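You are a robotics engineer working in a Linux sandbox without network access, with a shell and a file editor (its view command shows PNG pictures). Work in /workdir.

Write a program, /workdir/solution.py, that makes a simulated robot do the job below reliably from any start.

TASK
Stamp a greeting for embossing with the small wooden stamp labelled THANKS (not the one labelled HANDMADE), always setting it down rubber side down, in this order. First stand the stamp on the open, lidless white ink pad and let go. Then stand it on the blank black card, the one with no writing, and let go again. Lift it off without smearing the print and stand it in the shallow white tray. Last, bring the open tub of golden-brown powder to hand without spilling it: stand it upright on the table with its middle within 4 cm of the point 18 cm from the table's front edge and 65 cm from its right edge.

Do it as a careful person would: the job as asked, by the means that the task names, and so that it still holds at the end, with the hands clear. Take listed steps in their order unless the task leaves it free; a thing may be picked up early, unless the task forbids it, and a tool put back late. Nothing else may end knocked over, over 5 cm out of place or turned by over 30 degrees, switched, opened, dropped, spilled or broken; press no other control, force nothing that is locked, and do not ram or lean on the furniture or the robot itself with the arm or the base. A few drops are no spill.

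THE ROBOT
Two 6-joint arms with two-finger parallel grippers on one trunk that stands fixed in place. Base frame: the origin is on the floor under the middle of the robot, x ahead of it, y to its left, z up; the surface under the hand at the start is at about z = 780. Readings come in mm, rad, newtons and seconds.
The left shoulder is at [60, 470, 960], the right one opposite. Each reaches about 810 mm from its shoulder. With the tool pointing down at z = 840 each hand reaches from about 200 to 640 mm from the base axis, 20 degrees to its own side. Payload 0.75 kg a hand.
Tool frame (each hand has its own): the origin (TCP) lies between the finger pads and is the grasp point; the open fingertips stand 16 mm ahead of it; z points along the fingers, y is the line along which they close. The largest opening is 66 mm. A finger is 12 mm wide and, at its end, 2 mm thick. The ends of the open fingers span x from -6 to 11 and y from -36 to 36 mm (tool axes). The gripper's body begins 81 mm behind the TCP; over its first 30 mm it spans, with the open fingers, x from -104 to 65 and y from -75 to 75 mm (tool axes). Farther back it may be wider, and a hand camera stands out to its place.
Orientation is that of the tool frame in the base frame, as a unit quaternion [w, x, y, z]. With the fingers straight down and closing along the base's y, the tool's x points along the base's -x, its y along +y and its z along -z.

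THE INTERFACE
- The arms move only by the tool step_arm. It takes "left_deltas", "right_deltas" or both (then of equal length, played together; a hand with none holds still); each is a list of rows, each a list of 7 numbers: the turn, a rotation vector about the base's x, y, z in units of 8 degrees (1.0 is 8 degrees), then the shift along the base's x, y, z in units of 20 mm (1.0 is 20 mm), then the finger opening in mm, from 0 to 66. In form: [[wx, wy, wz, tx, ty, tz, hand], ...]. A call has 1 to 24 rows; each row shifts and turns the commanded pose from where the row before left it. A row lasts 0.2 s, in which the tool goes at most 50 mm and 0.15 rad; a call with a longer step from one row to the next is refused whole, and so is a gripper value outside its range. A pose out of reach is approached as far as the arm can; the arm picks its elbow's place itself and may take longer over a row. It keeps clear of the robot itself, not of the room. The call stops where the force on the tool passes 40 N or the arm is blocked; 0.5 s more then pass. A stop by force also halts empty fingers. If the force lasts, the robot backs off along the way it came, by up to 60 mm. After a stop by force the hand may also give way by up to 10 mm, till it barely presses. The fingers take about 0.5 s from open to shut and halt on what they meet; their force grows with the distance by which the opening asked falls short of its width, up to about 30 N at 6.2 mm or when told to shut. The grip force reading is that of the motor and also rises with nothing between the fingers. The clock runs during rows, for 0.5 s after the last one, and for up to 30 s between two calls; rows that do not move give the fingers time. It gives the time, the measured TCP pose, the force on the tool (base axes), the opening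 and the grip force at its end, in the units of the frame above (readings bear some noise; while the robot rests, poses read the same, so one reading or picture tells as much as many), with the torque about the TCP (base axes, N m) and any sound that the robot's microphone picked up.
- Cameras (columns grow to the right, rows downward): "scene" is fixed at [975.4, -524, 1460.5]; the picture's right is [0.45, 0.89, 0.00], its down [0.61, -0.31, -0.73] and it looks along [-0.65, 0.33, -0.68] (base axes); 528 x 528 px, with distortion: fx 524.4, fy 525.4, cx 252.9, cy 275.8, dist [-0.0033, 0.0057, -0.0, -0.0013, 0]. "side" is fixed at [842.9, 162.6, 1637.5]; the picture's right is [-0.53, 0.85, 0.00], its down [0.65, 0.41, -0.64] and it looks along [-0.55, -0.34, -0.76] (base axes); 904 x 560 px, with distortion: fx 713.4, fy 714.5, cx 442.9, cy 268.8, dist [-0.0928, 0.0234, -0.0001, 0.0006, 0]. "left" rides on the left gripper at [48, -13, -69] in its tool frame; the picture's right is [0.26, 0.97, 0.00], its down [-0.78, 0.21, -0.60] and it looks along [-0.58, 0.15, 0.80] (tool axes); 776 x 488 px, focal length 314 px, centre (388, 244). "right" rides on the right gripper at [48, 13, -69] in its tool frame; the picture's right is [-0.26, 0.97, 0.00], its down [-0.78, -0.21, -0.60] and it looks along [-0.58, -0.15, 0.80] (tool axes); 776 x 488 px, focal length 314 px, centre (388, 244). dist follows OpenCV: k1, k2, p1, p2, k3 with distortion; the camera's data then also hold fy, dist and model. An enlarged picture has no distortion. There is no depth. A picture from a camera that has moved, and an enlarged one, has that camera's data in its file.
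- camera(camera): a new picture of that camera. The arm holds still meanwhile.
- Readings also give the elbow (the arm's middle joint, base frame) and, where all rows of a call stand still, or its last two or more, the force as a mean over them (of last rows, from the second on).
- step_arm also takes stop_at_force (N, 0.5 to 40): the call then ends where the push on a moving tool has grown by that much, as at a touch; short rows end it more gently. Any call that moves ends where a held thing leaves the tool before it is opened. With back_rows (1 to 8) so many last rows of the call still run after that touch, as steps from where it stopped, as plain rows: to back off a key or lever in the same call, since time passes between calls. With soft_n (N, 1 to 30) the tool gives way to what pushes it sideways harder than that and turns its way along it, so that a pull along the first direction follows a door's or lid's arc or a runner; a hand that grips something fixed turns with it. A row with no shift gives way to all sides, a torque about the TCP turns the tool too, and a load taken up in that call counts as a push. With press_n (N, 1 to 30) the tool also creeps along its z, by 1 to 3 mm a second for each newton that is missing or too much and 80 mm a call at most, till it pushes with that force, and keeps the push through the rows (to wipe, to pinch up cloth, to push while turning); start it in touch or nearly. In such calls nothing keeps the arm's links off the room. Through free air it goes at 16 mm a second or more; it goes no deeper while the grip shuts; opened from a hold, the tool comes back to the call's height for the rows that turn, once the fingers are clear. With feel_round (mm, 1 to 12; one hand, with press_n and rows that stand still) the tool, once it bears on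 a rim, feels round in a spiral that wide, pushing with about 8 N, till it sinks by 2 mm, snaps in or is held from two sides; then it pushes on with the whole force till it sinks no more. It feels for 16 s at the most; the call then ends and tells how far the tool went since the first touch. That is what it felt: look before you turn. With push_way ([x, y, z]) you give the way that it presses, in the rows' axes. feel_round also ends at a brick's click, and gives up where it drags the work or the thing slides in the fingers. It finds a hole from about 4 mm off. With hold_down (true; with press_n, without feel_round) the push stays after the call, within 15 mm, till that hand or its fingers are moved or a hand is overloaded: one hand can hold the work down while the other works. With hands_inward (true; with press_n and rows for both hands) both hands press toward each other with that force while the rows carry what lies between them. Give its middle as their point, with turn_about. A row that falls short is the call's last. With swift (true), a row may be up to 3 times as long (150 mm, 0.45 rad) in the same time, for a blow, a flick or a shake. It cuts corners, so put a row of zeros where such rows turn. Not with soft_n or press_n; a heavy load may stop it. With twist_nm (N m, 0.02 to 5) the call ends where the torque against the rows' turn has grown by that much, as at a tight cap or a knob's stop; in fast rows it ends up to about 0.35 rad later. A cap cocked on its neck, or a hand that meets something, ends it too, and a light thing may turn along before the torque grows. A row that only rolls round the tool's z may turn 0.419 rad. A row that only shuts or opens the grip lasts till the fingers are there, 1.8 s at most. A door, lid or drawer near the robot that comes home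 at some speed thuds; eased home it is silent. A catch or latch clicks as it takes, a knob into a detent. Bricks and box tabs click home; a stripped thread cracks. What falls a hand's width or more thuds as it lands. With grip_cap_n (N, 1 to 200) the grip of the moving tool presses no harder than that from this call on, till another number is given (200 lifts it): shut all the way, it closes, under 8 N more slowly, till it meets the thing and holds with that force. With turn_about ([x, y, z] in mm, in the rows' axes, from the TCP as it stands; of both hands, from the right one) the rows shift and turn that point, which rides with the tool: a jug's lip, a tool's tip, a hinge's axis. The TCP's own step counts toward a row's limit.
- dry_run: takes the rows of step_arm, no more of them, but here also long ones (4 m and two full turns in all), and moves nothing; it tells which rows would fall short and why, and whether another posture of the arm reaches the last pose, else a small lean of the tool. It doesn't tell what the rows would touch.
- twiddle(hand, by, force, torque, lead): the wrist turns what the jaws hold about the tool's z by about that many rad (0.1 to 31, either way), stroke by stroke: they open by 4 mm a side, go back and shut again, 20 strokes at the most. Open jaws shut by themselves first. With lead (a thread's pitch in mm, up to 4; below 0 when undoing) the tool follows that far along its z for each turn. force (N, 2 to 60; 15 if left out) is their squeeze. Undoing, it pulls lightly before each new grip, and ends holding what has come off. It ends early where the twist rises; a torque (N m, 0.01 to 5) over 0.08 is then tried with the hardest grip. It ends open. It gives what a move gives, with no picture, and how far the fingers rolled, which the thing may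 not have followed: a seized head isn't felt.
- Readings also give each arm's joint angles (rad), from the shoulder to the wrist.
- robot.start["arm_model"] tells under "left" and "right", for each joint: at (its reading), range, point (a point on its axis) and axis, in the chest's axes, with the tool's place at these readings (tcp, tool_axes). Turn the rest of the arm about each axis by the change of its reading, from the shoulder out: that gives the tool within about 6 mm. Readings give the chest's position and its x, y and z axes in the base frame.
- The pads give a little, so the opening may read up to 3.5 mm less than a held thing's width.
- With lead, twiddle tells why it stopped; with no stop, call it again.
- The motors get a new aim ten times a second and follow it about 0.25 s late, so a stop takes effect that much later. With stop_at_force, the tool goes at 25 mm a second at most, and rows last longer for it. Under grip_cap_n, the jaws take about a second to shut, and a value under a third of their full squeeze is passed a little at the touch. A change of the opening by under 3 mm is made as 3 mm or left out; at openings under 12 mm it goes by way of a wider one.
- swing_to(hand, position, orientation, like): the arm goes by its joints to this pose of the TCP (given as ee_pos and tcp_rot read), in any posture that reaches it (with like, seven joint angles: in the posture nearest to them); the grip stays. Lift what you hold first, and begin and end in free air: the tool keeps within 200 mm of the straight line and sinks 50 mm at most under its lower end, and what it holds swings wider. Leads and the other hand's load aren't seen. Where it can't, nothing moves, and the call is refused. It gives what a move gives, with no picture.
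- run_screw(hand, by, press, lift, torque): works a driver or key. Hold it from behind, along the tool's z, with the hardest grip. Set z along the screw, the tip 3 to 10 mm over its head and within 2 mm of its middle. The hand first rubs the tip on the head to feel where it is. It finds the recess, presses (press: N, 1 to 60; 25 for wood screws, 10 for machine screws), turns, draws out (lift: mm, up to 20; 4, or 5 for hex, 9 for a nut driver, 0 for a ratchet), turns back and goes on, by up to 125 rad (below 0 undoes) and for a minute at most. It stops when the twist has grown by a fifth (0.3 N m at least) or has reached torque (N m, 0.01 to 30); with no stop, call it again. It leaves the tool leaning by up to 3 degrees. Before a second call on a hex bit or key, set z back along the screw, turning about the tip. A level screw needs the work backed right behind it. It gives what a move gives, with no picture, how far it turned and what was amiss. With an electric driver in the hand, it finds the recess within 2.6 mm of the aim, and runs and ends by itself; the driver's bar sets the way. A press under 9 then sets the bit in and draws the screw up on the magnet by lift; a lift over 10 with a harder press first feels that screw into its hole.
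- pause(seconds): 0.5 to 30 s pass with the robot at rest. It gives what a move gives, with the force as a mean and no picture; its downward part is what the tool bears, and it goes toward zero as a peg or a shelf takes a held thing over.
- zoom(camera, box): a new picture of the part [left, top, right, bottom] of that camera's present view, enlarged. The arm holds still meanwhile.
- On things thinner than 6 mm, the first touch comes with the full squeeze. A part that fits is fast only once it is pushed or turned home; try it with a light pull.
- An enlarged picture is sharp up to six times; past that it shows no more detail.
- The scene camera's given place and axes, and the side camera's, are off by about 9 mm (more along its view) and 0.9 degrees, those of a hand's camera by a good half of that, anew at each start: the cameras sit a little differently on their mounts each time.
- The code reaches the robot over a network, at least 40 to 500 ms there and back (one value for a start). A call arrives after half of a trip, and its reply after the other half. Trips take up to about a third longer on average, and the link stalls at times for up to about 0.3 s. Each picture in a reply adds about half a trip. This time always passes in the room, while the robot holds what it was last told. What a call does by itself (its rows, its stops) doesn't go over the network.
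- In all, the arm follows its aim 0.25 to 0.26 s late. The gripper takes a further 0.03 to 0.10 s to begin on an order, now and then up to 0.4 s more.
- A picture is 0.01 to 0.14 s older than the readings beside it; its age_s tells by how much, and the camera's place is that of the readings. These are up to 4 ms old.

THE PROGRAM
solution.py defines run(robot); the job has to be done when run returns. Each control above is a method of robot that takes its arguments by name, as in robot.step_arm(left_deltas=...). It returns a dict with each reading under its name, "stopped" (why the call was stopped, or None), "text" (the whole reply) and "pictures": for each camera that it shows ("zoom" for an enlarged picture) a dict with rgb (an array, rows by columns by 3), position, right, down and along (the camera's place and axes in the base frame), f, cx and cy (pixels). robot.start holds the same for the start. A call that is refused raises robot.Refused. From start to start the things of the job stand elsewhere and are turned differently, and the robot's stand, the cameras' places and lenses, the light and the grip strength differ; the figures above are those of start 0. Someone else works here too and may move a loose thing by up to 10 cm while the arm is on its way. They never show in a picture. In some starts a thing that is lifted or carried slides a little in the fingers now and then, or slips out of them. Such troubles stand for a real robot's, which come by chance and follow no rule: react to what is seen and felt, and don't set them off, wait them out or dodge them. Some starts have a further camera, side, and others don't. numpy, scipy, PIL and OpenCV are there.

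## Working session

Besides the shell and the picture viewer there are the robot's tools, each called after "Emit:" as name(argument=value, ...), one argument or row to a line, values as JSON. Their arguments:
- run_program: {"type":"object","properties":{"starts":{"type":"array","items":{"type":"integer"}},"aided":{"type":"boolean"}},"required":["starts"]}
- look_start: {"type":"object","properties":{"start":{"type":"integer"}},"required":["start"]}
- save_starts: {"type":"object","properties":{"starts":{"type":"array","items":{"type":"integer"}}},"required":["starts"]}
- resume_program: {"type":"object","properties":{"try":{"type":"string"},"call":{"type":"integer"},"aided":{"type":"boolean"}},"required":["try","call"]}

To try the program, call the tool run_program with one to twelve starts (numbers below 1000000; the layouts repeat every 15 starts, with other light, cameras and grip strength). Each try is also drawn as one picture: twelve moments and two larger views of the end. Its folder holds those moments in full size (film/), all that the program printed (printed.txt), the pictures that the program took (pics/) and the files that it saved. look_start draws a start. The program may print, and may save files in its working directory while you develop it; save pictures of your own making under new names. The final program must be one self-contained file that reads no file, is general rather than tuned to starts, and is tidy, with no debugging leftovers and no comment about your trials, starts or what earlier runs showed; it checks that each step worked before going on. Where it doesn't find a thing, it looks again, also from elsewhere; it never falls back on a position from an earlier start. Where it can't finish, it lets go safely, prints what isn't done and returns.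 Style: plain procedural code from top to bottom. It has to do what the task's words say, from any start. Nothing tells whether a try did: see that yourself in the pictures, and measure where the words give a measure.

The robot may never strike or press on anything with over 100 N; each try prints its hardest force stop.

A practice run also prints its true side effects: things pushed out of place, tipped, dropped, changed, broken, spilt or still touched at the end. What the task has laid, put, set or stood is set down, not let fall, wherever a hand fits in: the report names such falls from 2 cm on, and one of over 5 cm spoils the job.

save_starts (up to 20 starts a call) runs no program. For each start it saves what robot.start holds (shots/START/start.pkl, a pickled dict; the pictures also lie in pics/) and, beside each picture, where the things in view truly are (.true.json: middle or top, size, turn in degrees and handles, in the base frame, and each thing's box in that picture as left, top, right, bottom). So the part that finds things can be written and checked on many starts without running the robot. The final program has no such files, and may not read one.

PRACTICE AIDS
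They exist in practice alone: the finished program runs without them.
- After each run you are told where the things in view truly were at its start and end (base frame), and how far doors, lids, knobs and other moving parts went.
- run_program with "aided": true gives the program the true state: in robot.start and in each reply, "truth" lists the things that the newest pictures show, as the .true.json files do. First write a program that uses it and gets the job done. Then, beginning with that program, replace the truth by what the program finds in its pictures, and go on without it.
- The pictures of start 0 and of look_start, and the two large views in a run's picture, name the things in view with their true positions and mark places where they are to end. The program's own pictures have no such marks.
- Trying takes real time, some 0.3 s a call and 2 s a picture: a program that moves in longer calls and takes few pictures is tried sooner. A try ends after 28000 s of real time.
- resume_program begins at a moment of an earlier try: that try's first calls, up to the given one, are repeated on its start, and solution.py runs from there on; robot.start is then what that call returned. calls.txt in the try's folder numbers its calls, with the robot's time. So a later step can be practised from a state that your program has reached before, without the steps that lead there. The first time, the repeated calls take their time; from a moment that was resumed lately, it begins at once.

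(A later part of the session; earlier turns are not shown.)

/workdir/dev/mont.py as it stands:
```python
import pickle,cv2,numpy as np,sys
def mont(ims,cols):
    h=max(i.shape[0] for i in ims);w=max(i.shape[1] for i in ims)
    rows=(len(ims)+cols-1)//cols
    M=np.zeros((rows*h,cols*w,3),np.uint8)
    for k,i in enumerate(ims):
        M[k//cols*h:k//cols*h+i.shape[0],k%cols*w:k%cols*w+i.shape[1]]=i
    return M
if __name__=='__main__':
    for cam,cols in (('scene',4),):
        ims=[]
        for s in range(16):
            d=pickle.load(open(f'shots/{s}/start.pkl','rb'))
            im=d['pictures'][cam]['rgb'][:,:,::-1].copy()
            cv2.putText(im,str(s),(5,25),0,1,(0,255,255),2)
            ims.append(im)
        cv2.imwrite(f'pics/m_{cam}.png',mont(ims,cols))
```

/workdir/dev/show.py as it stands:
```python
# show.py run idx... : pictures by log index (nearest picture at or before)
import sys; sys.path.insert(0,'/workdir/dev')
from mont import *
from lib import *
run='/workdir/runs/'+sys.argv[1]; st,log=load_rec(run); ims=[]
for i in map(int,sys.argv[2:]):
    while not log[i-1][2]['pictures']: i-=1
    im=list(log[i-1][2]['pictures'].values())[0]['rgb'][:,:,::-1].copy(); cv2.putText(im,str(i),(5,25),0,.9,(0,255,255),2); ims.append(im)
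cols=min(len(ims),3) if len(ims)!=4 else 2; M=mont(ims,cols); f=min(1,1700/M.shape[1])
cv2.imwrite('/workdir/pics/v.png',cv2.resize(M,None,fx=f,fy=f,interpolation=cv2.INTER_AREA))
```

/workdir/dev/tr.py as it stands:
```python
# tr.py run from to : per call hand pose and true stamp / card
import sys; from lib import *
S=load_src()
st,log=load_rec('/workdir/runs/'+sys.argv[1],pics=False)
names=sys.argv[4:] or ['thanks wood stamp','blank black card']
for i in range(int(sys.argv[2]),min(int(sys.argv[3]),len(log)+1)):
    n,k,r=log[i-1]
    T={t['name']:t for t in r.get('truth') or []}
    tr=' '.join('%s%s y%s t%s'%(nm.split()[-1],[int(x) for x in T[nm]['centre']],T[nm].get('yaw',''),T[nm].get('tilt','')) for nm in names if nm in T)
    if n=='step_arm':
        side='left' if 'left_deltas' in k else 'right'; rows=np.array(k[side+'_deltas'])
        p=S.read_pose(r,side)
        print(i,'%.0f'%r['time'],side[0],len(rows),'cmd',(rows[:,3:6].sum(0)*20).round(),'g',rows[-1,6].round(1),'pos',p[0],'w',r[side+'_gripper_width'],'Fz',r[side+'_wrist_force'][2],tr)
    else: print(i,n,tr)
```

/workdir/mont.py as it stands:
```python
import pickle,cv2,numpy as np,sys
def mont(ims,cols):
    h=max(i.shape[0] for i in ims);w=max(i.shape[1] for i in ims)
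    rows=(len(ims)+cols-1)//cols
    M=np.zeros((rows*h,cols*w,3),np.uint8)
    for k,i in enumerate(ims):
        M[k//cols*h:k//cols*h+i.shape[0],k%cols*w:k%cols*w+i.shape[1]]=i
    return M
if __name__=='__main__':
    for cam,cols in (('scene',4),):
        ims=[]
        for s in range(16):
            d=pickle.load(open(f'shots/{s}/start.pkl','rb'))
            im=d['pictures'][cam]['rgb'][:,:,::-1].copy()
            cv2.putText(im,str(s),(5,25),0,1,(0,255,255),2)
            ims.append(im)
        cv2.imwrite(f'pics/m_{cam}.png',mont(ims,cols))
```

Emit:
run_program(
  starts=[1,2,3,5,6,7,9,11],
  aided=true,
)

```text
start 1: the program ran to its end; ended at 333 s after 232 calls; force stops 0; side effects: none; picture: runs/012_start1/film.png
truly, at the start (base frame, mm): thanks wood stamp middle [438.0, -215.0, 793.0], turned 27.0 degrees; clear ink pad middle [312.0, -153.0, 787.0], turned -86.0 degrees; blank black card middle [350.0, -20.0, 780.0], its own corners [[315.0, 19.0, 780.0], [319.0, -63.0, 780.0], [385.0, -59.0, 780.0], [381.0, 23.0, 780.0]], 100% lying open; powder catch tray middle [332.0, 186.0, 791.0], turned 155.0 degrees; champagne powder tub middle [547.0, -239.0, 807.0], turned 116.0 degrees; table front strip top [325.0, -150.0, 780.0], turned -90.0 degrees; left clip middle [569.0, -285.0, 822.0], turned to 62.0 degrees (shut 0.0, open 95.0); powder spoon middle [500.0, -535.0, 787.0], turned 82.0 degrees; right clip middle [524.0, -192.0, 816.0], turned to 96.0 degrees (shut 0.0, open 95.0); heat tool switch middle [576.0, -654.0, 835.0], slid to 0.0 (shut 0.0, open 8.0); heat tool middle [575.0, -651.0, 805.0], turned -82.0 degrees; big dandelion stamp middle [579.0, 69.0, 788.0], turned -90.0 degrees; love stamp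 middle [568.0, 127.0, 788.0], turned -90.0 degrees; clear ink lid middle [700.0, -530.0, 787.0], turned -90.0 degrees; second dandelion stamp middle [580.0, 88.0, 788.0], turned -90.0 degrees; hello stamp middle [589.0, 141.0, 788.0], turned -90.0 degrees
truly, at the end (base frame, mm): thanks wood stamp middle [334.0, 184.0, 797.0], turned -55.0 degrees; clear ink pad middle [311.0, -153.0, 787.0], turned -86.0 degrees; blank black card middle [348.0, -21.0, 780.0], its own corners [[313.0, 18.0, 780.0], [318.0, -64.0, 780.0], [384.0, -60.0, 780.0], [378.0, 22.0, 780.0]], 100% lying open; powder catch tray middle [332.0, 186.0, 791.0], turned 155.0 degrees; champagne powder tub middle [389.0, -302.0, 801.0], turned 116.0 degrees; table front strip top [325.0, -150.0, 780.0], turned -90.0 degrees; left clip middle [412.0, -348.0, 816.0], turned to 62.0 degrees (shut 0.0, open 95.0); powder spoon middle [500.0, -535.0, 787.0], turned 82.0 degrees; kraft gift tag middle [510.0, 465.0, 780.0], its own corners [[485.0, 491.0, 780.0], [490.0, 421.0, 780.0], [536.0, 425.0, 780.0], [531.0, 495.0, 780.0]], 100% lying open; right clip middle [366.0, -255.0, 810.0], turned to 96.0 degrees (shut 0.0, open 95.0); blank cream card middle [515.0, 350.0, 780.0], its own corners [[485.0, 397.0, 780.0], [479.0, 307.0, 780.0], [545.0, 303.0, 780.0], [551.0, 393.0, 780.0]], 100% lying open; white gift tag middle [510.0, 575.0, 780.0], its own corners [[490.0, 605.0, 780.0], [483.0, 535.0, 780.0], [529.0, 531.0, 780.0], [535.0, 601.0, 780.0]], 100% lying open; heat tool switch middle [576.0, -654.0, 835.0], slid to 0.0 (shut 0.0, open 8.0); heat tool middle [575.0, -651.0, 805.0], turned -82.0 degrees; fine brush middle [485.0, -710.0, 785.0], turned -88.0 degrees; coral ink lid middle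 [620.0, 350.0, 793.0], turned -94.0 degrees
truly, parts that move: left clip turns from 0 (shut) to 95 (open) degrees: 62 at the start, 62 to 62 on the way, 62 at the end; right clip turns from 0 (shut) to 95 (open) degrees: 96 at the start, 96 to 96 on the way, 96 at the end; heat tool switch slides from 0 (shut) to 8 (open) mm: 0 at the start, 0 to 0 on the way, 0 at the end
Done.

start 2: the program ran to its end; ended at 284 s after 184 calls; force stops 0; side effects: none; picture: runs/012_start2/film.png
truly, at the start (base frame, mm): thanks wood stamp middle [408.0, -272.0, 793.0], turned -96.0 degrees; clear ink pad middle [285.0, -282.0, 787.0], turned -85.0 degrees; blank black card middle [400.0, -120.0, 780.0], its own corners [[365.0, -81.0, 780.0], [369.0, -163.0, 780.0], [435.0, -159.0, 780.0], [431.0, -77.0, 780.0]], 100% lying open; powder catch tray middle [329.0, 140.0, 791.0], turned 29.0 degrees; champagne powder tub middle [660.0, -341.0, 807.0], turned 36.0 degrees; table front strip top [375.0, -250.0, 780.0], turned -90.0 degrees; thank you stamp middle [600.0, 19.0, 788.0], turned -90.0 degrees; love stamp middle [618.0, 27.0, 788.0], turned -90.0 degrees; left clip middle [619.0, -370.0, 822.0], turned to 62.0 degrees (shut 0.0, open 95.0); big dandelion stamp middle [629.0, -31.0, 788.0], turned -90.0 degrees; second dandelion stamp middle [630.0, -12.0, 788.0], turned -90.0 degrees; hello stamp middle [639.0, 41.0, 788.0], turned -90.0 degrees; powder spoon middle [550.0, -635.0, 787.0], turned 82.0 degrees; clear stamp sheet middle [658.0, 17.0, 786.0], turned -66.0 degrees; puffball stamp middle [683.0, -18.0, 788.0], turned -90.0 degrees; wish stamp middle [676.0, 51.0, 788.0], turned -90.0 degrees
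truly, at the end (base frame, mm): thanks wood stamp middle [328.0, 141.0, 797.0], turned 59.0 degrees; clear ink pad middle [286.0, -281.0, 787.0], turned -84.0 degrees; blank black card middle [399.0, -119.0, 780.0], its own corners [[363.0, -80.0, 780.0], [369.0, -162.0, 780.0], [435.0, -158.0, 780.0], [429.0, -76.0, 780.0]], 100% lying open; powder catch tray middle [329.0, 140.0, 791.0], turned 29.0 degrees; champagne powder tub middle [423.0, -400.0, 801.0], turned 6.0 degrees; table front strip top [375.0, -250.0, 780.0], turned -90.0 degrees; left clip middle [372.0, -405.0, 816.0], turned to 62.0 degrees (shut 0.0, open 95.0); right clip middle [475.0, -395.0, 810.0], turned to 96.0 degrees (shut 0.0, open 95.0); kraft gift tag middle [560.0, 365.0, 780.0], its own corners [[535.0, 391.0, 780.0], [540.0, 321.0, 780.0], [586.0, 325.0, 780.0], [581.0, 395.0, 780.0]], 100% lying open; powder spoon middle [550.0, -635.0, 787.0], turned 82.0 degrees; blank cream card middle [565.0, 250.0, 780.0], its own corners [[535.0, 297.0, 780.0], [529.0, 207.0, 780.0], [595.0, 203.0, 780.0], [601.0, 293.0, 780.0]], 100% lying open; heat tool switch middle [626.0, -754.0, 835.0], slid to 0.0 (shut 0.0, open 8.0); coral ink lid middle [670.0, 250.0, 793.0], turned -94.0 degrees; coral ink pad middle [670.0, 250.0, 787.0], turned -94.0 degrees
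truly, parts that move: left clip turns from 0 (shut) to 95 (open) degrees: 62 at the start, 62 to 62 on the way, 62 at the end; heat tool switch slides from 0 (shut) to 8 (open) mm: 0 at the start, 0 to 0 on the way, 0 at the end; right clip turns from 0 (shut) to 95 (open) degrees: 96 at the start, 96 to 96 on the way, 96 at the end
Done.

start 3: the program ran to its end; ended at 262 s after 188 calls; force stops 0; side effects: none; picture: runs/012_start3/film.png
truly, at the start (base frame, mm): thanks wood stamp middle [433.0, -294.0, 793.0], turned -20.0 degrees; clear ink pad middle [371.0, -175.0, 787.0], turned -95.0 degrees; blank black card middle [450.0, -70.0, 780.0], its own corners [[415.0, -31.0, 780.0], [419.0, -113.0, 780.0], [485.0, -109.0, 780.0], [481.0, -27.0, 780.0]], 100% lying open; powder catch tray middle [386.0, 133.0, 791.0], turned -175.0 degrees; champagne powder tub middle [685.0, -322.0, 807.0], turned 163.0 degrees; table front strip top [425.0, -200.0, 780.0], turned -90.0 degrees; thank you stamp middle [650.0, 69.0, 788.0], turned -90.0 degrees; right clip middle [635.0, -307.0, 816.0], turned to 96.0 degrees (shut 0.0, open 95.0); powder spoon middle [600.0, -585.0, 787.0], turned 82.0 degrees; love stamp middle [668.0, 77.0, 788.0], turned -90.0 degrees; big dandelion stamp middle [679.0, 19.0, 788.0], turned -90.0 degrees; second dandelion stamp middle [680.0, 38.0, 788.0], turned -90.0 degrees; hello stamp middle [689.0, 91.0, 788.0], turned -90.0 degrees; clear stamp sheet middle [708.0, 67.0, 786.0], turned -66.0 degrees; small word stamp middle [715.0, 25.0, 788.0], turned -90.0 degrees; left clip middle [734.0, -337.0, 822.0], turned to 62.0 degrees (shut 0.0, open 95.0)
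truly, at the end (base frame, mm): thanks wood stamp middle [358.0, 133.0, 797.0], turned 65.0 degrees; clear ink pad middle [371.0, -175.0, 787.0], turned -94.0 degrees; blank black card middle [449.0, -71.0, 780.0], its own corners [[414.0, -31.0, 780.0], [417.0, -113.0, 780.0], [483.0, -111.0, 780.0], [480.0, -29.0, 780.0]], 100% lying open; powder catch tray middle [386.0, 133.0, 791.0], turned -175.0 degrees; champagne powder tub middle [471.0, -354.0, 801.0], turned 133.0 degrees; table front strip top [425.0, -200.0, 780.0], turned -90.0 degrees; left clip middle [506.0, -391.0, 816.0], turned to 62.0 degrees (shut 0.0, open 95.0); right clip middle [435.0, -315.0, 810.0], turned to 96.0 degrees (shut 0.0, open 95.0); kraft gift tag middle [610.0, 415.0, 780.0], its own corners [[585.0, 441.0, 780.0], [590.0, 371.0, 780.0], [636.0, 375.0, 780.0], [631.0, 444.0, 780.0]], 100% lying open; powder spoon middle [600.0, -585.0, 787.0], turned 82.0 degrees; white gift tag middle [610.0, 525.0, 780.0], its own corners [[590.0, 555.0, 780.0], [584.0, 485.0, 780.0], [629.0, 481.0, 780.0], [635.0, 551.0, 780.0]], 100% lying open; blank cream card middle [615.0, 300.0, 780.0], its own corners [[585.0, 347.0, 780.0], [579.0, 257.0, 780.0], [645.0, 253.0, 780.0], [651.0, 342.0, 780.0]], 100% lying open
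truly, parts that move: right clip turns from 0 (shut) to 95 (open) degrees: 96 at the start, 96 to 96 on the way, 96 at the end; left clip turns from 0 (shut) to 95 (open) degrees: 62 at the start, 62 to 62 on the way, 62 at the end; heat tool switch slides from 0 (shut) to 8 (open) mm: 0 at the start, 0 to 0 on the way, 0 at the end
Done.

start 5: the program ran to its end; ended at 343 s after 189 calls; force stops 0; side effects: none; picture: runs/012_start5/film.png
truly, at the start (base frame, mm): thanks wood stamp middle [494.0, -236.0, 793.0], turned -15.0 degrees; clear ink pad middle [289.0, -323.0, 787.0], turned 179.0 degrees; blank black card middle [400.0, -120.0, 780.0], its own corners [[365.0, -81.0, 780.0], [369.0, -163.0, 780.0], [435.0, -159.0, 780.0], [431.0, -77.0, 780.0]], 100% lying open; powder catch tray middle [314.0, 30.0, 791.0], turned -102.0 degrees; champagne powder tub middle [667.0, -381.0, 807.0], turned 71.0 degrees; table front strip top [375.0, -250.0, 780.0], turned -90.0 degrees; white gift tag middle [560.0, 475.0, 780.0], its own corners [[540.0, 505.0, 780.0], [534.0, 435.0, 780.0], [579.0, 431.0, 780.0], [585.0, 501.0, 780.0]], 100% lying open; kraft gift tag middle [560.0, 365.0, 780.0], its own corners [[535.0, 391.0, 780.0], [540.0, 321.0, 780.0], [586.0, 325.0, 780.0], [581.0, 394.0, 780.0]], 100% lying open; handmade wood stamp middle [660.0, 450.0, 793.0], turned -98.0 degrees; left clip middle [651.0, -429.0, 822.0], turned to 62.0 degrees (shut 0.0, open 95.0); powder spoon middle [550.0, -635.0, 787.0], turned 82.0 degrees; blank cream card middle [565.0, 250.0, 780.0], its own corners [[535.0, 297.0, 780.0], [529.0, 207.0, 780.0], [595.0, 203.0, 780.0], [601.0, 292.0, 780.0]], 100% lying open; right clip middle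 [684.0, -331.0, 816.0], turned to 96.0 degrees (shut 0.0, open 95.0); pencil middle [722.0, 410.0, 784.0], turned -84.0 degrees; coral ink lid middle [670.0, 250.0, 793.0], turned -94.0 degrees; coral ink pad middle [670.0, 250.0, 787.0], turned -94.0 degrees
truly, at the end (base frame, mm): thanks wood stamp middle [307.0, 2.0, 797.0], turned -11.0 degrees; clear ink pad middle [289.0, -321.0, 787.0], turned 179.0 degrees; blank black card middle [399.0, -120.0, 780.0], its own corners [[363.0, -81.0, 780.0], [369.0, -163.0, 780.0], [435.0, -158.0, 780.0], [429.0, -76.0, 780.0]], 100% lying open; powder catch tray middle [314.0, 30.0, 791.0], turned -101.0 degrees; champagne powder tub middle [419.0, -401.0, 801.0], turned 72.0 degrees; table front strip top [375.0, -250.0, 780.0], turned -90.0 degrees; left clip middle [403.0, -450.0, 816.0], turned to 62.0 degrees (shut 0.0, open 95.0); right clip middle [435.0, -351.0, 810.0], turned to 96.0 degrees (shut 0.0, open 95.0); white gift tag middle [560.0, 475.0, 780.0], its own corners [[540.0, 505.0, 780.0], [534.0, 435.0, 780.0], [579.0, 431.0, 780.0], [585.0, 501.0, 780.0]], 100% lying open; kraft gift tag middle [560.0, 365.0, 780.0], its own corners [[535.0, 391.0, 780.0], [540.0, 321.0, 780.0], [586.0, 325.0, 780.0], [581.0, 394.0, 780.0]], 100% lying open; powder spoon middle [550.0, -635.0, 787.0], turned 82.0 degrees; blank cream card middle [565.0, 250.0, 780.0], its own corners [[535.0, 297.0, 780.0], [529.0, 207.0, 780.0], [595.0, 203.0, 780.0], [601.0, 292.0, 780.0]], 100% lying open; handmade wood stamp middle [660.0, 450.0, 793.0], turned -98.0 degrees; heat tool switch middle [625.0, -754.0, 835.0], slid to 0.0 (shut 0.0, open 8.0); coral ink lid middle [670.0, 250.0, 793.0], turned -94.0 degrees
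truly, parts that move: left clip turns from 0 (shut) to 95 (open) degrees: 62 at the start, 62 to 62 on the way, 62 at the end; right clip turns from 0 (shut) to 95 (open) degrees: 96 at the start, 96 to 96 on the way, 96 at the end; heat tool switch slides from 0 (shut) to 8 (open) mm: 0 at the start, 0 to 0 on the way, 0 at the end
Done.

start 6: the program ran to its end; ended at 302 s after 206 calls; force stops 0; side effects: none; picture: runs/012_start6/film.png
truly, at the start (base frame, mm): thanks wood stamp middle [418.0, -335.0, 793.0], turned -12.0 degrees; clear ink pad middle [273.0, -234.0, 787.0], turned -179.0 degrees; blank black card middle [350.0, -70.0, 780.0], its own corners [[315.0, -31.0, 780.0], [319.0, -113.0, 780.0], [385.0, -109.0, 780.0], [381.0, -27.0, 780.0]], 100% lying open; powder catch tray middle [373.0, 109.0, 791.0], turned 72.0 degrees; champagne powder tub middle [630.0, -327.0, 807.0], turned -17.0 degrees; table front strip top [325.0, -200.0, 780.0], turned -90.0 degrees; powder spoon middle [500.0, -585.0, 787.0], turned 82.0 degrees; left clip middle [581.0, -312.0, 822.0], turned to 62.0 degrees (shut 0.0, open 95.0); love stamp middle [568.0, 77.0, 788.0], turned -90.0 degrees; big dandelion stamp middle [579.0, 19.0, 788.0], turned -90.0 degrees; second dandelion stamp middle [580.0, 38.0, 788.0], turned -90.0 degrees; clear stamp sheet middle [608.0, 67.0, 786.0], turned -66.0 degrees; wish stamp middle [626.0, 101.0, 788.0], turned -90.0 degrees
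truly, at the end (base frame, mm): thanks wood stamp middle [372.0, 109.0, 797.0], turned -78.0 degrees; clear ink pad middle [273.0, -234.0, 787.0], turned -179.0 degrees; blank black card middle [349.0, -70.0, 780.0], its own corners [[314.0, -30.0, 780.0], [318.0, -112.0, 780.0], [384.0, -109.0, 780.0], [380.0, -27.0, 780.0]], 100% lying open; powder catch tray middle [373.0, 109.0, 791.0], turned 72.0 degrees; champagne powder tub middle [360.0, -349.0, 801.0], turned -62.0 degrees; table front strip top [325.0, -200.0, 780.0], turned -90.0 degrees; right clip middle [385.0, -396.0, 810.0], turned to 96.0 degrees (shut 0.0, open 95.0); left clip middle [336.0, -304.0, 816.0], turned to 62.0 degrees (shut 0.0, open 95.0); powder spoon middle [500.0, -585.0, 787.0], turned 82.0 degrees; kraft gift tag middle [510.0, 415.0, 780.0], its own corners [[485.0, 441.0, 780.0], [490.0, 371.0, 780.0], [536.0, 375.0, 780.0], [531.0, 445.0, 780.0]], 100% lying open; white gift tag middle [510.0, 525.0, 780.0], its own corners [[490.0, 555.0, 780.0], [483.0, 485.0, 780.0], [529.0, 481.0, 780.0], [535.0, 551.0, 780.0]], 100% lying open; blank cream card middle [515.0, 300.0, 780.0], its own corners [[485.0, 347.0, 780.0], [479.0, 257.0, 780.0], [545.0, 253.0, 780.0], [551.0, 343.0, 780.0]], 100% lying open; heat tool switch middle [576.0, -704.0, 835.0], slid to 0.0 (shut 0.0, open 8.0); coral ink lid middle [620.0, 300.0, 793.0], turned -94.0 degrees; coral ink pad middle [620.0, 300.0, 787.0], turned -94.0 degrees; heat tool middle [575.0, -701.0, 805.0], turned -82.0 degrees
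truly, parts that move: left clip turns from 0 (shut) to 95 (open) degrees: 62 at the start, 62 to 62 on the way, 62 at the end; heat tool switch slides from 0 (shut) to 8 (open) mm: 0 at the start, 0 to 0 on the way, 0 at the end; right clip turns from 0 (shut) to 95 (open) degrees: 96 at the start, 96 to 96 on the way, 96 at the end
Done.

start 7: the program ran to its end; ended at 263 s after 182 calls; force stops 0; side effects: none; picture: runs/012_start7/film.png
truly, at the start (base frame, mm): thanks wood stamp middle [487.0, -324.0, 793.0], turned -13.0 degrees; clear ink pad middle [294.0, -235.0, 787.0], turned 24.0 degrees; blank black card middle [400.0, -120.0, 780.0], its own corners [[365.0, -81.0, 780.0], [369.0, -163.0, 780.0], [435.0, -159.0, 780.0], [431.0, -77.0, 780.0]], 100% lying open; powder catch tray middle [451.0, 66.0, 791.0], turned 73.0 degrees; champagne powder tub middle [623.0, -339.0, 807.0], turned 111.0 degrees; table front strip top [375.0, -250.0, 780.0], turned -90.0 degrees; thank you stamp middle [600.0, 19.0, 788.0], turned -90.0 degrees; love stamp middle [618.0, 27.0, 788.0], turned -90.0 degrees; dandelion seed stamp middle [618.0, -44.0, 788.0], turned -90.0 degrees; big dandelion stamp middle [629.0, -31.0, 788.0], turned -90.0 degrees; hello stamp middle [639.0, 41.0, 788.0], turned -90.0 degrees; second dandelion stamp middle [630.0, -12.0, 788.0], turned -90.0 degrees; clear stamp sheet middle [658.0, 17.0, 786.0], turned -66.0 degrees; blank cream card middle [565.0, 250.0, 780.0], its own corners [[535.0, 297.0, 780.0], [529.0, 207.0, 780.0], [595.0, 203.0, 780.0], [601.0, 293.0, 780.0]], 100% lying open; wish stamp middle [676.0, 51.0, 788.0], turned -90.0 degrees; puffball stamp middle [683.0, -18.0, 788.0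], turned -90.0 degrees
truly, at the end (base frame, mm): thanks wood stamp middle [442.0, 40.0, 797.0], turned 72.0 degrees; clear ink pad middle [294.0, -235.0, 787.0], turned 24.0 degrees; blank black card middle [399.0, -119.0, 780.0], its own corners [[363.0, -81.0, 780.0], [369.0, -163.0, 780.0], [435.0, -158.0, 780.0], [429.0, -76.0, 780.0]], 100% lying open; powder catch tray middle [451.0, 66.0, 791.0], turned 73.0 degrees; champagne powder tub middle [420.0, -398.0, 801.0], turned 112.0 degrees; table front strip top [375.0, -250.0, 780.0], turned -90.0 degrees; left clip middle [438.0, -445.0, 816.0], turned to 62.0 degrees (shut 0.0, open 95.0); right clip middle [400.0, -349.0, 810.0], turned to 96.0 degrees (shut 0.0, open 95.0); kraft gift tag middle [560.0, 365.0, 780.0], its own corners [[535.0, 391.0, 780.0], [540.0, 321.0, 780.0], [586.0, 325.0, 780.0], [581.0, 395.0, 780.0]], 100% lying open; powder spoon middle [550.0, -635.0, 787.0], turned 82.0 degrees; blank cream card middle [565.0, 250.0, 780.0], its own corners [[535.0, 297.0, 780.0], [529.0, 207.0, 780.0], [595.0, 203.0, 780.0], [601.0, 293.0, 780.0]], 100% lying open; heat tool switch middle [626.0, -754.0, 835.0], slid to 0.0 (shut 0.0, open 8.0)
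truly, parts that move: right clip turns from 0 (shut) to 95 (open) degrees: 96 at the start, 96 to 96 on the way, 96 at the end; left clip turns from 0 (shut) to 95 (open) degrees: 62 at the start, 62 to 62 on the way, 62 at the end; heat tool switch slides from 0 (shut) to 8 (open) mm: 0 at the start, 0 to 0 on the way, 0 at the end
Done.

start 9: the program ran to its end; ended at 331 s after 198 calls; force stops 0; side effects: none; picture: runs/012_start9/film.png
truly, at the start (base frame, mm): thanks wood stamp middle [521.0, -160.0, 793.0], turned -143.0 degrees; clear ink pad middle [335.0, -194.0, 787.0], turned -144.0 degrees; blank black card middle [450.0, -70.0, 780.0], its own corners [[415.0, -31.0, 780.0], [419.0, -113.0, 780.0], [485.0, -109.0, 780.0], [481.0, -27.0, 780.0]], 100% lying open; powder catch tray middle [467.0, 119.0, 791.0], turned 142.0 degrees; champagne powder tub middle [749.0, -272.0, 807.0], turned 75.0 degrees; table front strip top [425.0, -200.0, 780.0], turned -90.0 degrees; thank you stamp middle [650.0, 69.0, 788.0], turned -90.0 degrees; dandelion seed stamp middle [668.0, 6.0, 788.0], turned -90.0 degrees; love stamp middle [668.0, 77.0, 788.0], turned -90.0 degrees; powder spoon middle [600.0, -585.0, 787.0], turned 82.0 degrees; big dandelion stamp middle [679.0, 19.0, 788.0], turned -90.0 degrees; second dandelion stamp middle [680.0, 38.0, 788.0], turned -90.0 degrees; hello stamp middle [689.0, 91.0, 788.0], turned -90.0 degrees; left clip middle [736.0, -321.0, 822.0], turned to 62.0 degrees (shut 0.0, open 95.0); clear stamp sheet middle [708.0, 67.0, 786.0], turned -66.0 degrees; wish stamp middle [726.0, 101.0, 788.0], turned -90.0 degrees
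truly, at the end (base frame, mm): thanks wood stamp middle [473.0, 116.0, 797.0], turned -157.0 degrees; clear ink pad middle [336.0, -194.0, 787.0], turned -144.0 degrees; blank black card middle [449.0, -70.0, 780.0], its own corners [[414.0, -30.0, 780.0], [418.0, -112.0, 780.0], [484.0, -109.0, 780.0], [480.0, -27.0, 780.0]], 100% lying open; powder catch tray middle [467.0, 119.0, 791.0], turned 142.0 degrees; champagne powder tub middle [465.0, -360.0, 801.0], turned 75.0 degrees; table front strip top [425.0, -200.0, 780.0], turned -90.0 degrees; left clip middle [452.0, -409.0, 816.0], turned to 62.0 degrees (shut 0.0, open 95.0); right clip middle [478.0, -309.0, 810.0], turned to 96.0 degrees (shut 0.0, open 95.0); powder spoon middle [600.0, -585.0, 787.0], turned 82.0 degrees; kraft gift tag middle [610.0, 415.0, 780.0], its own corners [[585.0, 441.0, 780.0], [590.0, 371.0, 780.0], [636.0, 375.0, 780.0], [631.0, 445.0, 780.0]], 100% lying open; white gift tag middle [610.0, 525.0, 780.0], its own corners [[590.0, 555.0, 780.0], [583.0, 485.0, 780.0], [629.0, 481.0, 780.0], [635.0, 551.0, 780.0]], 100% lying open; blank cream card middle [615.0, 300.0, 780.0], its own corners [[585.0, 347.0, 780.0], [579.0, 257.0, 780.0], [645.0, 253.0, 780.0], [651.0, 343.0, 780.0]], 100% lying open
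truly, parts that move: left clip turns from 0 (shut) to 95 (open) degrees: 62 at the start, 62 to 62 on the way, 62 at the end; right clip turns from 0 (shut) to 95 (open) degrees: 96 at the start, 96 to 96 on the way, 96 at the end; heat tool switch slides from 0 (shut) to 8 (open) mm: 0 at the start, 0 to 0 on the way, 0 at the end
Done.

start 11: the program ran to its end; ended at 353 s after 211 calls; force stops 0; side effects: harm booked: smeared (blank black card, law emboss: 0.0 to 0.342); harm booked: spoiled (blank black card, law emboss: 0 to 1); picture: runs/012_start11/film.png
truly, at the start (base frame, mm): thanks wood stamp middle [351.0, -218.0, 793.0], turned -68.0 degrees; clear ink pad middle [244.0, -131.0, 787.0], turned 10.0 degrees; blank black card middle [350.0, -70.0, 780.0], its own corners [[315.0, -31.0, 780.0], [319.0, -113.0, 780.0], [385.0, -109.0, 780.0], [381.0, -27.0, 780.0]], 100% lying open; powder catch tray middle [294.0, 197.0, 791.0], turned 124.0 degrees; champagne powder tub middle [698.0, -266.0, 807.0], turned -85.0 degrees; table front strip top [325.0, -200.0, 780.0], turned -90.0 degrees; thank you stamp middle [550.0, 69.0, 788.0], turned -90.0 degrees; love stamp middle [568.0, 77.0, 788.0], turned -90.0 degrees; big dandelion stamp middle [579.0, 19.0, 788.0], turned -90.0 degrees; second dandelion stamp middle [580.0, 38.0, 788.0], turned -90.0 degrees; hello stamp middle [589.0, 91.0, 788.0], turned -90.0 degrees; clear stamp sheet middle [608.0, 67.0, 786.0], turned -66.0 degrees; wish stamp middle [626.0, 101.0, 788.0], turned -90.0 degrees; sage ink lid middle [620.0, 185.0, 793.0], turned -85.0 degrees; sage ink pad middle [620.0, 185.0, 787.0], turned -85.0 degrees; blank cream card middle [515.0, 300.0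, 780.0], its own corners [[485.0, 347.0, 780.0], [479.0, 257.0, 780.0], [545.0, 253.0, 780.0], [551.0, 343.0, 780.0]], 100% lying open
truly, at the end (base frame, mm): thanks wood stamp middle [297.0, 195.0, 797.0], turned 34.0 degrees; clear ink pad middle [244.0, -132.0, 787.0], turned 10.0 degrees; blank black card middle [349.0, -71.0, 780.0], its own corners [[312.0, -33.0, 780.0], [319.0, -114.0, 780.0], [385.0, -109.0, 780.0], [378.0, -27.0, 780.0]], 100% lying open; powder catch tray middle [294.0, 197.0, 791.0], turned 124.0 degrees; champagne powder tub middle [357.0, -348.0, 801.0], turned -70.0 degrees; table front strip top [325.0, -200.0, 780.0], turned -90.0 degrees; right clip middle [375.0, -397.0, 810.0], turned to 96.0 degrees (shut 0.0, open 95.0); left clip middle [339.0, -300.0, 816.0], turned to 62.0 degrees (shut 0.0, open 95.0); powder spoon middle [500.0, -585.0, 787.0], turned 82.0 degrees; kraft gift tag middle [510.0, 415.0, 780.0], its own corners [[485.0, 441.0, 780.0], [490.0, 371.0, 780.0], [536.0, 375.0, 780.0], [531.0, 445.0, 780.0]], 100% lying open; white gift tag middle [510.0, 525.0, 780.0], its own corners [[490.0, 555.0, 780.0], [483.0, 485.0, 780.0], [529.0, 481.0, 780.0], [535.0, 551.0, 780.0]], 100% lying open; blank cream card middle [515.0, 300.0, 780.0], its own corners [[485.0, 347.0, 780.0], [479.0, 257.0, 780.0], [545.0, 253.0, 780.0], [551.0, 343.0, 780.0]], 100% lying open; handmade wood stamp middle [610.0, 500.0, 793.0], turned -98.0 degrees; heat tool switch middle [576.0, -704.0, 835.0], slid to 0.0 (shut 0.0, open 8.0); coral ink lid middle [620.0, 300.0, 793.0], turned -94.0 degrees; coral ink pad middle [620.0, 300.0, 787.0], turned -94.0 degrees
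truly, parts that move: right clip turns from 0 (shut) to 95 (open) degrees: 96 at the start, 96 to 96 on the way, 96 at the end; left clip turns from 0 (shut) to 95 (open) degrees: 62 at the start, 62 to 62 on the way, 62 at the end; heat tool switch slides from 0 (shut) to 8 (open) mm: 0 at the start, 0 to 0 on the way, 0 at the end
Done.
```

```bash
cd /workdir/dev; python3 cardlog.py 012_start{1,2,3,5,6,7,9,11}; sed -n '/plan card/,/plan tub/p' ../runs/012_start11/dbg.txt | grep -v label | cut -c1-130 | head -50
```

```text
012_start1
  125 r open card [0.   0.25] max 1.0 stamp [353. -17. 796.] [ 0.  0. -2.] 0.0 tilt 0 0
  158 l shut card [0. 0.] max 0.0 stamp [353. -17. 794.] [ 3. -5. 20.] 0.0 tilt 0 2
  161  card [-0.75 -1.  ] max 2.0 stamp [355. -20. 824.] [ -8.  49. -31.] 3.0 tilt 2 1
  185 l shut card [-1.   -0.25] max 1.0 stamp [347.  29. 793.] [ 2. -5. 19.] 0.0 tilt 1 3
012_start2
  112 r open card [-1.  1.] max 2.0 stamp [ 401. -120.  798.] [-1.  2. -4.] 1.0 tilt 2 0
  135 r shut card [0. 0.] max 0.0 stamp [ 400. -118.  794.] [ 4.  5. 19.] 0.0 tilt 0 2
012_start3
  109 r open card [-1.5 -1. ] max 2.0 stamp [450. -70. 798.] [-2. -1. -4.] -2.0 tilt 1 0
  139 r shut card [0. 0.] max 0.0 stamp [448. -71. 794.] [ 3.  4. 19.] 0.0 tilt 0 2
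012_start5
  123 r open card [-1.   0.5] max 2.0 stamp [ 399. -118.  797.] [-1.  0. -3.] 1.0 tilt 1 0
  141 r shut card [0. 0.] max 0.0 stamp [ 398. -118.  794.] [ 4.  5. 20.] 0.0 tilt 0 3
012_start6
  130 r open card [0.  0.5] max 1.0 stamp [350. -67. 796.] [ 0.  1. -2.] 0.0 tilt 1 0
  155 l shut card [-1.  0.] max 1.0 stamp [350. -66. 794.] [ 2. -5. 19.] -1.0 tilt 0 2
012_start7
  107 r open card [-1.   0.5] max 2.0 stamp [ 401. -119.  797.] [-2.  0. -3.] 1.0 tilt 1 0
  130 r shut card [0. 0.] max 0.0 stamp [ 399. -119.  794.] [ 3.  6. 21.] 0.0 tilt 0 3
012_start9
  100 r open card [-0.5  0. ] max 1.0 stamp [450. -70. 796.] [-1.  0. -2.] 0.0 tilt 1 0
  141 l shut card [-0.5  0.5] max 1.0 stamp [449. -70. 794.] [ 3. -4. 19.] 0.0 tilt 0 2
012_start11
  102 r open card [-0.25  0.  ] max 1.0 stamp [351. -70. 795.] [-1.  0. -1.] 1.0 tilt 1 0
  123 l shut card [-0.25  0.  ] max 1.0 stamp [350. -70. 794.] [ 0. -2.  8.] 0.0 tilt 0 1
  139  card [ 0.5 -0.5] max 1.0 stamp [352. -72. 796.] [ 0.  1. -2.] 0.0 tilt 4 3
  141 l open card [-0.5  0. ] max 1.0 stamp [352. -71. 794.] [0. 0. 0.] 1.0 tilt 3 0
  159 l shut card [-1.   -0.25] max 1.0 stamp [352. -71. 794.] [ 0. -3. 10.] 0.0 tilt 0 1
[73 t=134] plan card 1.304 ('right', np.float64(9.869785207875928), np.float64(0.0), 50.0)
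[76 t=138] centre [ 3.55 -2.34 63.2 ] 0.221
[78 t=141] centre [-1.71  0.81 21.03] 0.071
[80 t=143] centre [ 0.12  0.86 -1.73] 0.14
[82 t=145] centre [ 0.74 -2.31 -1.6 ] 0.16
[84 t=147] centre [ 1.56 -0.94 -0.35] 0.095
[86 t=148] centre [ 1.53 -0.42 -0.21] 0.092
[89 t=152] slack 2 0.989
[90 t=154] closed 26.8
[90 t=154] # grasped TRUE [249.0, -125.0, 829.0] 10.0 3
[91 t=154] slid [-0.87 -0.36  0.79] [ 0.04 -0.53 -0.04] 26.8
[96 t=164] slid [ 0.01 -0.1  -4.46] [ 0.05 -2.38  0.12] 26.8
[96 t=164] still card 0.992 0.458
[97 t=166] ease [ 1.54  3.18 11.78] 0.436
[98 t=166] ease [0.84 1.66 6.06] 0.897
[99 t=167] ease [0.73 1.46 5.56] 0.897
[100 t=168] ease [1.23 1.45 4.46] 0.774
[101 t=169] ease [0.23 0.45 0.84] 1.229
[101 t=169] # delivered True TRUE [351.0, -70.0, 795.0] -77.0 1
[105 t=174] # released TRUE [350.0, -70.0, 794.0] -76.0 0
[109 t=182] find card 0.998 0.64 [352.  -70.  780.4] 93.0
[109 t=182] plan tray 1.277 ('left', np.float64(-76.39482284518601), np.float64(22.0), 50.0)
[114 t=193] centre [-4.31  1.92 58.25] 0.35
[117 t=197] centre [ 2.15  0.19 22.01] 0.249
[119 t=199] centre [-3.86  0.1  -2.33] 0.173
[121 t=201] centre [-1.28  0.55 -1.78] 0.075
[122 t=202] slack 0 0.716
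[123 t=204] closed 26.8
[123 t=204] # grasped TRUE [350.0, -72.0, 802.0] -76.0 1
[124 t=204] slid [ 0.86 -0.26  3.65] [ 1.54 -0.36  0.31] 26.8
[131 t=218] # delivered False TRUE [298.0, 196.0, 826.0] 34.0 2
[139 t=236] touch [ 1.37 -1.14  3.8 ] short 8.797
[144 t=242] # released TRUE [352.0, -71.0, 794.0] -76.0 0
[148 t=248] find tray 0.97 0.804 [296. 196. 801.] 123.5
[148 t=248] plan tray 1.309 ('left', np.float64(-75.8130236793966), np.float64(22.0), 50.0)
[152 t=254] centre [-1.45  1.12 60.63] 0.419
[154 t=256] centre [-1.15 -1.33 20.75] 0.529
[156 t=258] centre [-0.3   0.27 -0.43] 0.203
[158 t=261] slack 1 0.704
[159 t=263] closed 26.8
[159 t=263] # grasped TRUE [352.0, -74.0, 804.0] -76.0 1
[160 t=263] slid [-0.76 -0.14  1.88] [1.11 0.04 0.24] 26.8
[167 t=277] slid [ 0.68  0.25 -2.68] [-1.09 -0.09 -0.16] 26.8
[167 t=277] still tray 0.995 0.308
[170 t=283] touch [ 1.66  0.04 -0.26] short 4.74
[171 t=284] # delivered True TRUE [297.0, 195.0, 798.0] 34.0 2
[175 t=289] # released TRUE [297.0, 195.0, 797.0] 34.0 0
[179 t=295] find tray 0.978 0.8 [294. 198. 801.] 124.5
[182 t=302] find tub 0.961 1.0 [ 708. -266.  822.] 5.5
[182 t=302] rim 0.511 [ 700.5 -264.5  828. ]
```

```bash
cd /workdir/runs && for r in 012_*; do echo $r $(grep -c plan $r/dbg.txt) $(tail -1 $r/dbg.txt); grep -E "STOP|SOUND|False|MOVED" $r/dbg.txt | grep -v "MOVED champ" | cut -c1-160; grep slid $r/dbg.txt | python3 -c "
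import sys,re
for l in sys.stdin:
    v=[float(x) for x in re.findall(r'-?\d+\.\d*',l.split('slid')[1])]
    if max(map(abs,v[:3]))>3.6 or max(map(abs,v[3:6]))>2: print('  ',l.strip())"; done
```

```text
012_start1 6 [232 t=333] real time 714.895 cpu 34.091
[93 t=151] STOPPED stopped in row 6 (right hand): the held thing left the tool; the commanded pose is now the measured one
[161 t=235] STOPPED stopped in row 6 (left hand): the held thing left the tool; the commanded pose is now the measured one
[161 t=235] # delivered False TRUE [347.0, 29.0, 793.0] -74.0 1
   [67 t=118] slid [-0.32 -0.03 -5.05] [ 0.   -1.27 -0.17] 27.0
012_start11 5 [211 t=353] real time 751.146 cpu 33.572
[131 t=218] # delivered False TRUE [298.0, 196.0, 826.0] 34.0 2
[204 t=339] # tub delivered False TRUE [357.0, -348.0, 801.0] -70.0 0 62.0 96.0
   [63 t=120] slid [-0.65  0.27 -7.53] [-1.73  1.43 -0.47] 26.8
   [96 t=164] slid [ 0.01 -0.1  -4.46] [ 0.05 -2.38  0.12] 26.8
   [124 t=204] slid [ 0.86 -0.26  3.65] [ 1.54 -0.36  0.31] 26.8
012_start2 4 [184 t=284] real time 661.94 cpu 33.975
012_start3 4 [188 t=262] real time 607.395 cpu 33.83
   [140 t=190] slid [-1.78 -0.33 -4.86] [-0.09  0.04 -0.39] 26.9
012_start5 4 [189 t=343] real time 706.977 cpu 32.798
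012_start6 5 [206 t=302] real time 686.408 cpu 31.911
[90 t=143] STOPPED stopped in row 1 (right hand): the held thing left the tool; the commanded pose is now the measured one
[90 t=143] # delivered False TRUE [280.0, -225.0, 808.0] -1.0 0
012_start7 4 [182 t=263] real time 624.813 cpu 32.385
012_start9 5 [198 t=331] real time 757.387 cpu 33.063
```

```bash
cd /workdir/dev && sed -n '/^\[124/,/^\[144/p' ../runs/012_start11/dbg.txt | cut -c1-130; python3 tr.py 012_start11 123 133 'thanks wood stamp' | cut -c1-140; echo; sed -n '/plan tub/,$p' ../runs/012_start11/dbg.txt | cut -c1-150|tail -12;  echo; python3 tr.py 012_start1 91 96 'thanks wood stamp'| cut -c1-140; python3 tr.py 012_start1 158 166 'thanks wood stamp'| cut -c1-140; echo;  python3 tr.py 012_start6 88 95 'thanks wood stamp'| cut -c1-140; grep -B3 -A1 plan ../runs/012_start9/dbg.txt | cut -c1-120 | sed -n 10,20p; cd ..; python3 dev/show.py 012_start11 124 131
```

```text
[124 t=204] label 0.964 [350.66 -70.86 814.58] -76.091 1.711
[124 t=204] slid [ 0.86 -0.26  3.65] [ 1.54 -0.36  0.31] 26.8
[131 t=218] label 0.871 [296.62 197.79 836.85] -145.955 1.939
[131 t=218] # delivered False TRUE [298.0, 196.0, 826.0] 34.0 2
[139 t=236] touch [ 1.37 -1.14  3.8 ] short 8.797
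[144 t=242] label 0.993 [352.88 -70.78 805.89] -75.803 1.163
123 204 l 6 cmd [ 3. -4. 22.] g 0.0 pos [351.2 -67.7 809.3] w 26.8 Fz -7.7 stamp[350, -72, 802] y-76.0 t1
124 camera stamp[350, -72, 802] y-76.0 t1
125 206 l 4 cmd [ 0.  0. 21.] g 0.0 pos [352.1 -68.4 829.8] w 26.8 Fz -6.3 stamp[352, -72, 822] y-76.0 t0
126 209 l 10 cmd [-1. 55. -6.] g 0.0 pos [353.4 -14.3 830.3] w 26.8 Fz -5.1 stamp[355, -18, 823] y-49.0 t0
127 212 l 10 cmd [-5. 67.  2.] g 0.0 pos [348.7  50.4 837.6] w 26.8 Fz -7.2 stamp[353, 48, 826] y-21.0 t2
128 214 l 10 cmd [-20.  74.  -2.] g 0.0 pos [329.2 123.7 841.7] w 26.8 Fz -7.2 stamp[335, 123, 831] y7.0 t2
129 217 l 10 cmd [-37.  72.  -2.] g 0.0 pos [291.9 195.1 844.4] w 26.8 Fz -8.7 stamp[298, 196, 833] y34.0 t2
130 218 l 3 cmd [ -0.   4. -19.] g 0.0 pos [291.6 195.9 837.6] w 26.8 Fz 6.0 stamp[298, 196, 826] y34.0 t2
131 camera stamp[298, 196, 826] y34.0 t2
132 222 l 10 cmd [ 43. -77.   2.] g 0.0 pos [332.  124.1 835.7] w 26.8 Fz 3.7 stamp[337, 122, 825] y6.0 t3

[194 t=320] # tub stop TRUE [693.0, -263.0, 813.0] -85.0 8 62.0 96.0
[194 t=324] MOVED champagne powder tub [693.0, -263.0, 813.0] -85.0 [610.0, -283.0, 812.0] -82.0
[195 t=327] MOVED champagne powder tub [610.0, -283.0, 812.0] -82.0 [524.0, -303.0, 817.0] -78.0
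[196 t=330] MOVED champagne powder tub [524.0, -303.0, 817.0] -78.0 [440.0, -324.0, 819.0] -74.0
[197 t=333] MOVED champagne powder tub [440.0, -324.0, 819.0] -74.0 [356.0, -347.0, 822.0] -71.0
[199 t=333] # tub stop TRUE [356.0, -347.0, 822.0] -71.0 3 62.0 96.0
[199 t=335] MOVED champagne powder tub [356.0, -347.0, 822.0] -71.0 [357.0, -347.0, 803.0] -70.0
[202 t=338] touch [2.8  0.01 5.47] short 10.474
[204 t=339] # tub delivered False TRUE [357.0, -348.0, 801.0] -70.0 0 62.0 96.0
[210 t=349] find tub 0.798 1.0 [ 361.11 -347.99  822.  ] 20.5
[210 t=349] rim 0.421 [ 359.11 -346.99  823.  ]
[211 t=353] real time 751.146 cpu 33.572

91 camera stamp[313, -153, 808] y-86.0 t0
92 149 r 1 cmd [ 2.  1. -1.] g 50.0 pos [ 312.1 -151.8  820.1] w 50.0 Fz -5.5 stamp[313, -153, 808] y-86.0 t0
93 151 r 6 cmd [ 4.  5. 23.] g 0.0 pos [ 316.1 -145.9  841.7] w 0.0 Fz -1.1 stamp[319, -147, 808] y-86.0 t0
94 152 r 1 cmd [0. 0. 0.] g 8.0 pos [ 316.  -146.   841.7] w 8.0 Fz -1.0 stamp[319, -147, 808] y-86.0 t0
95 154 r 1 cmd [0. 0. 0.] g 50.0 pos [ 316.1 -146.   841.7] w 50.1 Fz -0.9 stamp[319, -147, 808] y-86.0 t0
158 231 l 6 cmd [ 2. -4. 22.] g 0.0 pos [358.4 -11.7 830.6] w 27.0 Fz -8.6 stamp[356, -22, 814] y-77.0 t2
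159 camera stamp[356, -22, 814] y-77.0 t2
160 233 l 3 cmd [-1.  2.  9.] g 0.0 pos [357.6  -9.4 840.2] w 27.0 Fz -8.3 stamp[355, -20, 824] y-77.0 t2
161 235 l 6 cmd [-7. 72. -6.] g 0.0 pos [348.5  56.  843.3] w 0.0 Fz 0.3 stamp[347, 29, 793] y-74.0 t1
162 236 l 1 cmd [0. 0. 0.] g 8.0 pos [349.   56.2 843.3] w 8.0 Fz -0.6 stamp[347, 29, 793] y-74.0 t1
163 237 l 1 cmd [0. 0. 0.] g 50.0 pos [348.6  56.  843.3] w 50.1 Fz 1.1 stamp[347, 29, 793] y-74.0 t1
164 240 l 8 cmd [-1.  8. 61.] g 50.0 pos [345.4  63.7 888.8] w 50.1 Fz -8.7 stamp[347, 29, 793] y-74.0 t1
165 camera stamp[347, 29, 793] y-74.0 t1

88 141 r 6 cmd [ 6.  6. 22.] g 0.0 pos [ 282.1 -231.2  845.2] w 26.9 Fz -7.2 stamp[279, -227, 831] y1.0 t4
89 camera stamp[279, -227, 830] y1.0 t4
90 143 r 3 cmd [ -4.  -4. -21.] g 0.0 pos [ 282.6 -230.8  845.9] w 0.0 Fz 0.2 stamp[280, -225, 808] y-1.0 t0
91 144 r 1 cmd [0. 0. 0.] g 8.0 pos [ 282.5 -230.8  845.8] w 7.9 Fz -0.4 stamp[280, -225, 808] y-1.0 t0
92 145 r 1 cmd [0. 0. 0.] g 50.0 pos [ 282.4 -230.8  845.8] w 49.7 Fz -0.5 stamp[280, -225, 808] y-1.0 t0
93 148 r 8 cmd [-3. -1. 57.] g 50.0 pos [ 278.2 -233.5  894.2] w 49.7 Fz -9.4 stamp[280, -225, 808] y-1.0 t0
94 camera stamp[280, -225, 808] y-1.0 t0
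[76 t=141] plan card 3.483 ('right', np.float64(36.10093215768253), np.float64(0.0), 50.0)
[79 t=145] label 0.996 [ 335.91 -194.3   821.4 ] -143.908 0.393
--
[103 t=179] label 0.996 [445.25 -68.31 807.18] 112.988 0.361
[103 t=179] # released TRUE [449.0, -70.0, 794.0] 113.0 0
[107 t=186] find card 0.997 0.578 [446.  -70.  780.4] 93.0
[107 t=186] plan tray 2.355 ('left', np.float64(-67.0122072290366), np.float64(33.0), 50.0)
[112 t=197] label 0.966 [446.48 -68.93 807.04] 112.575 0.67
--
[119 t=207] label 0.961 [446.48 -68.98 807.07] 112.589 0.608
[119 t=207] # released TRUE [449.0, -70.0, 794.0] 113.0 0
```

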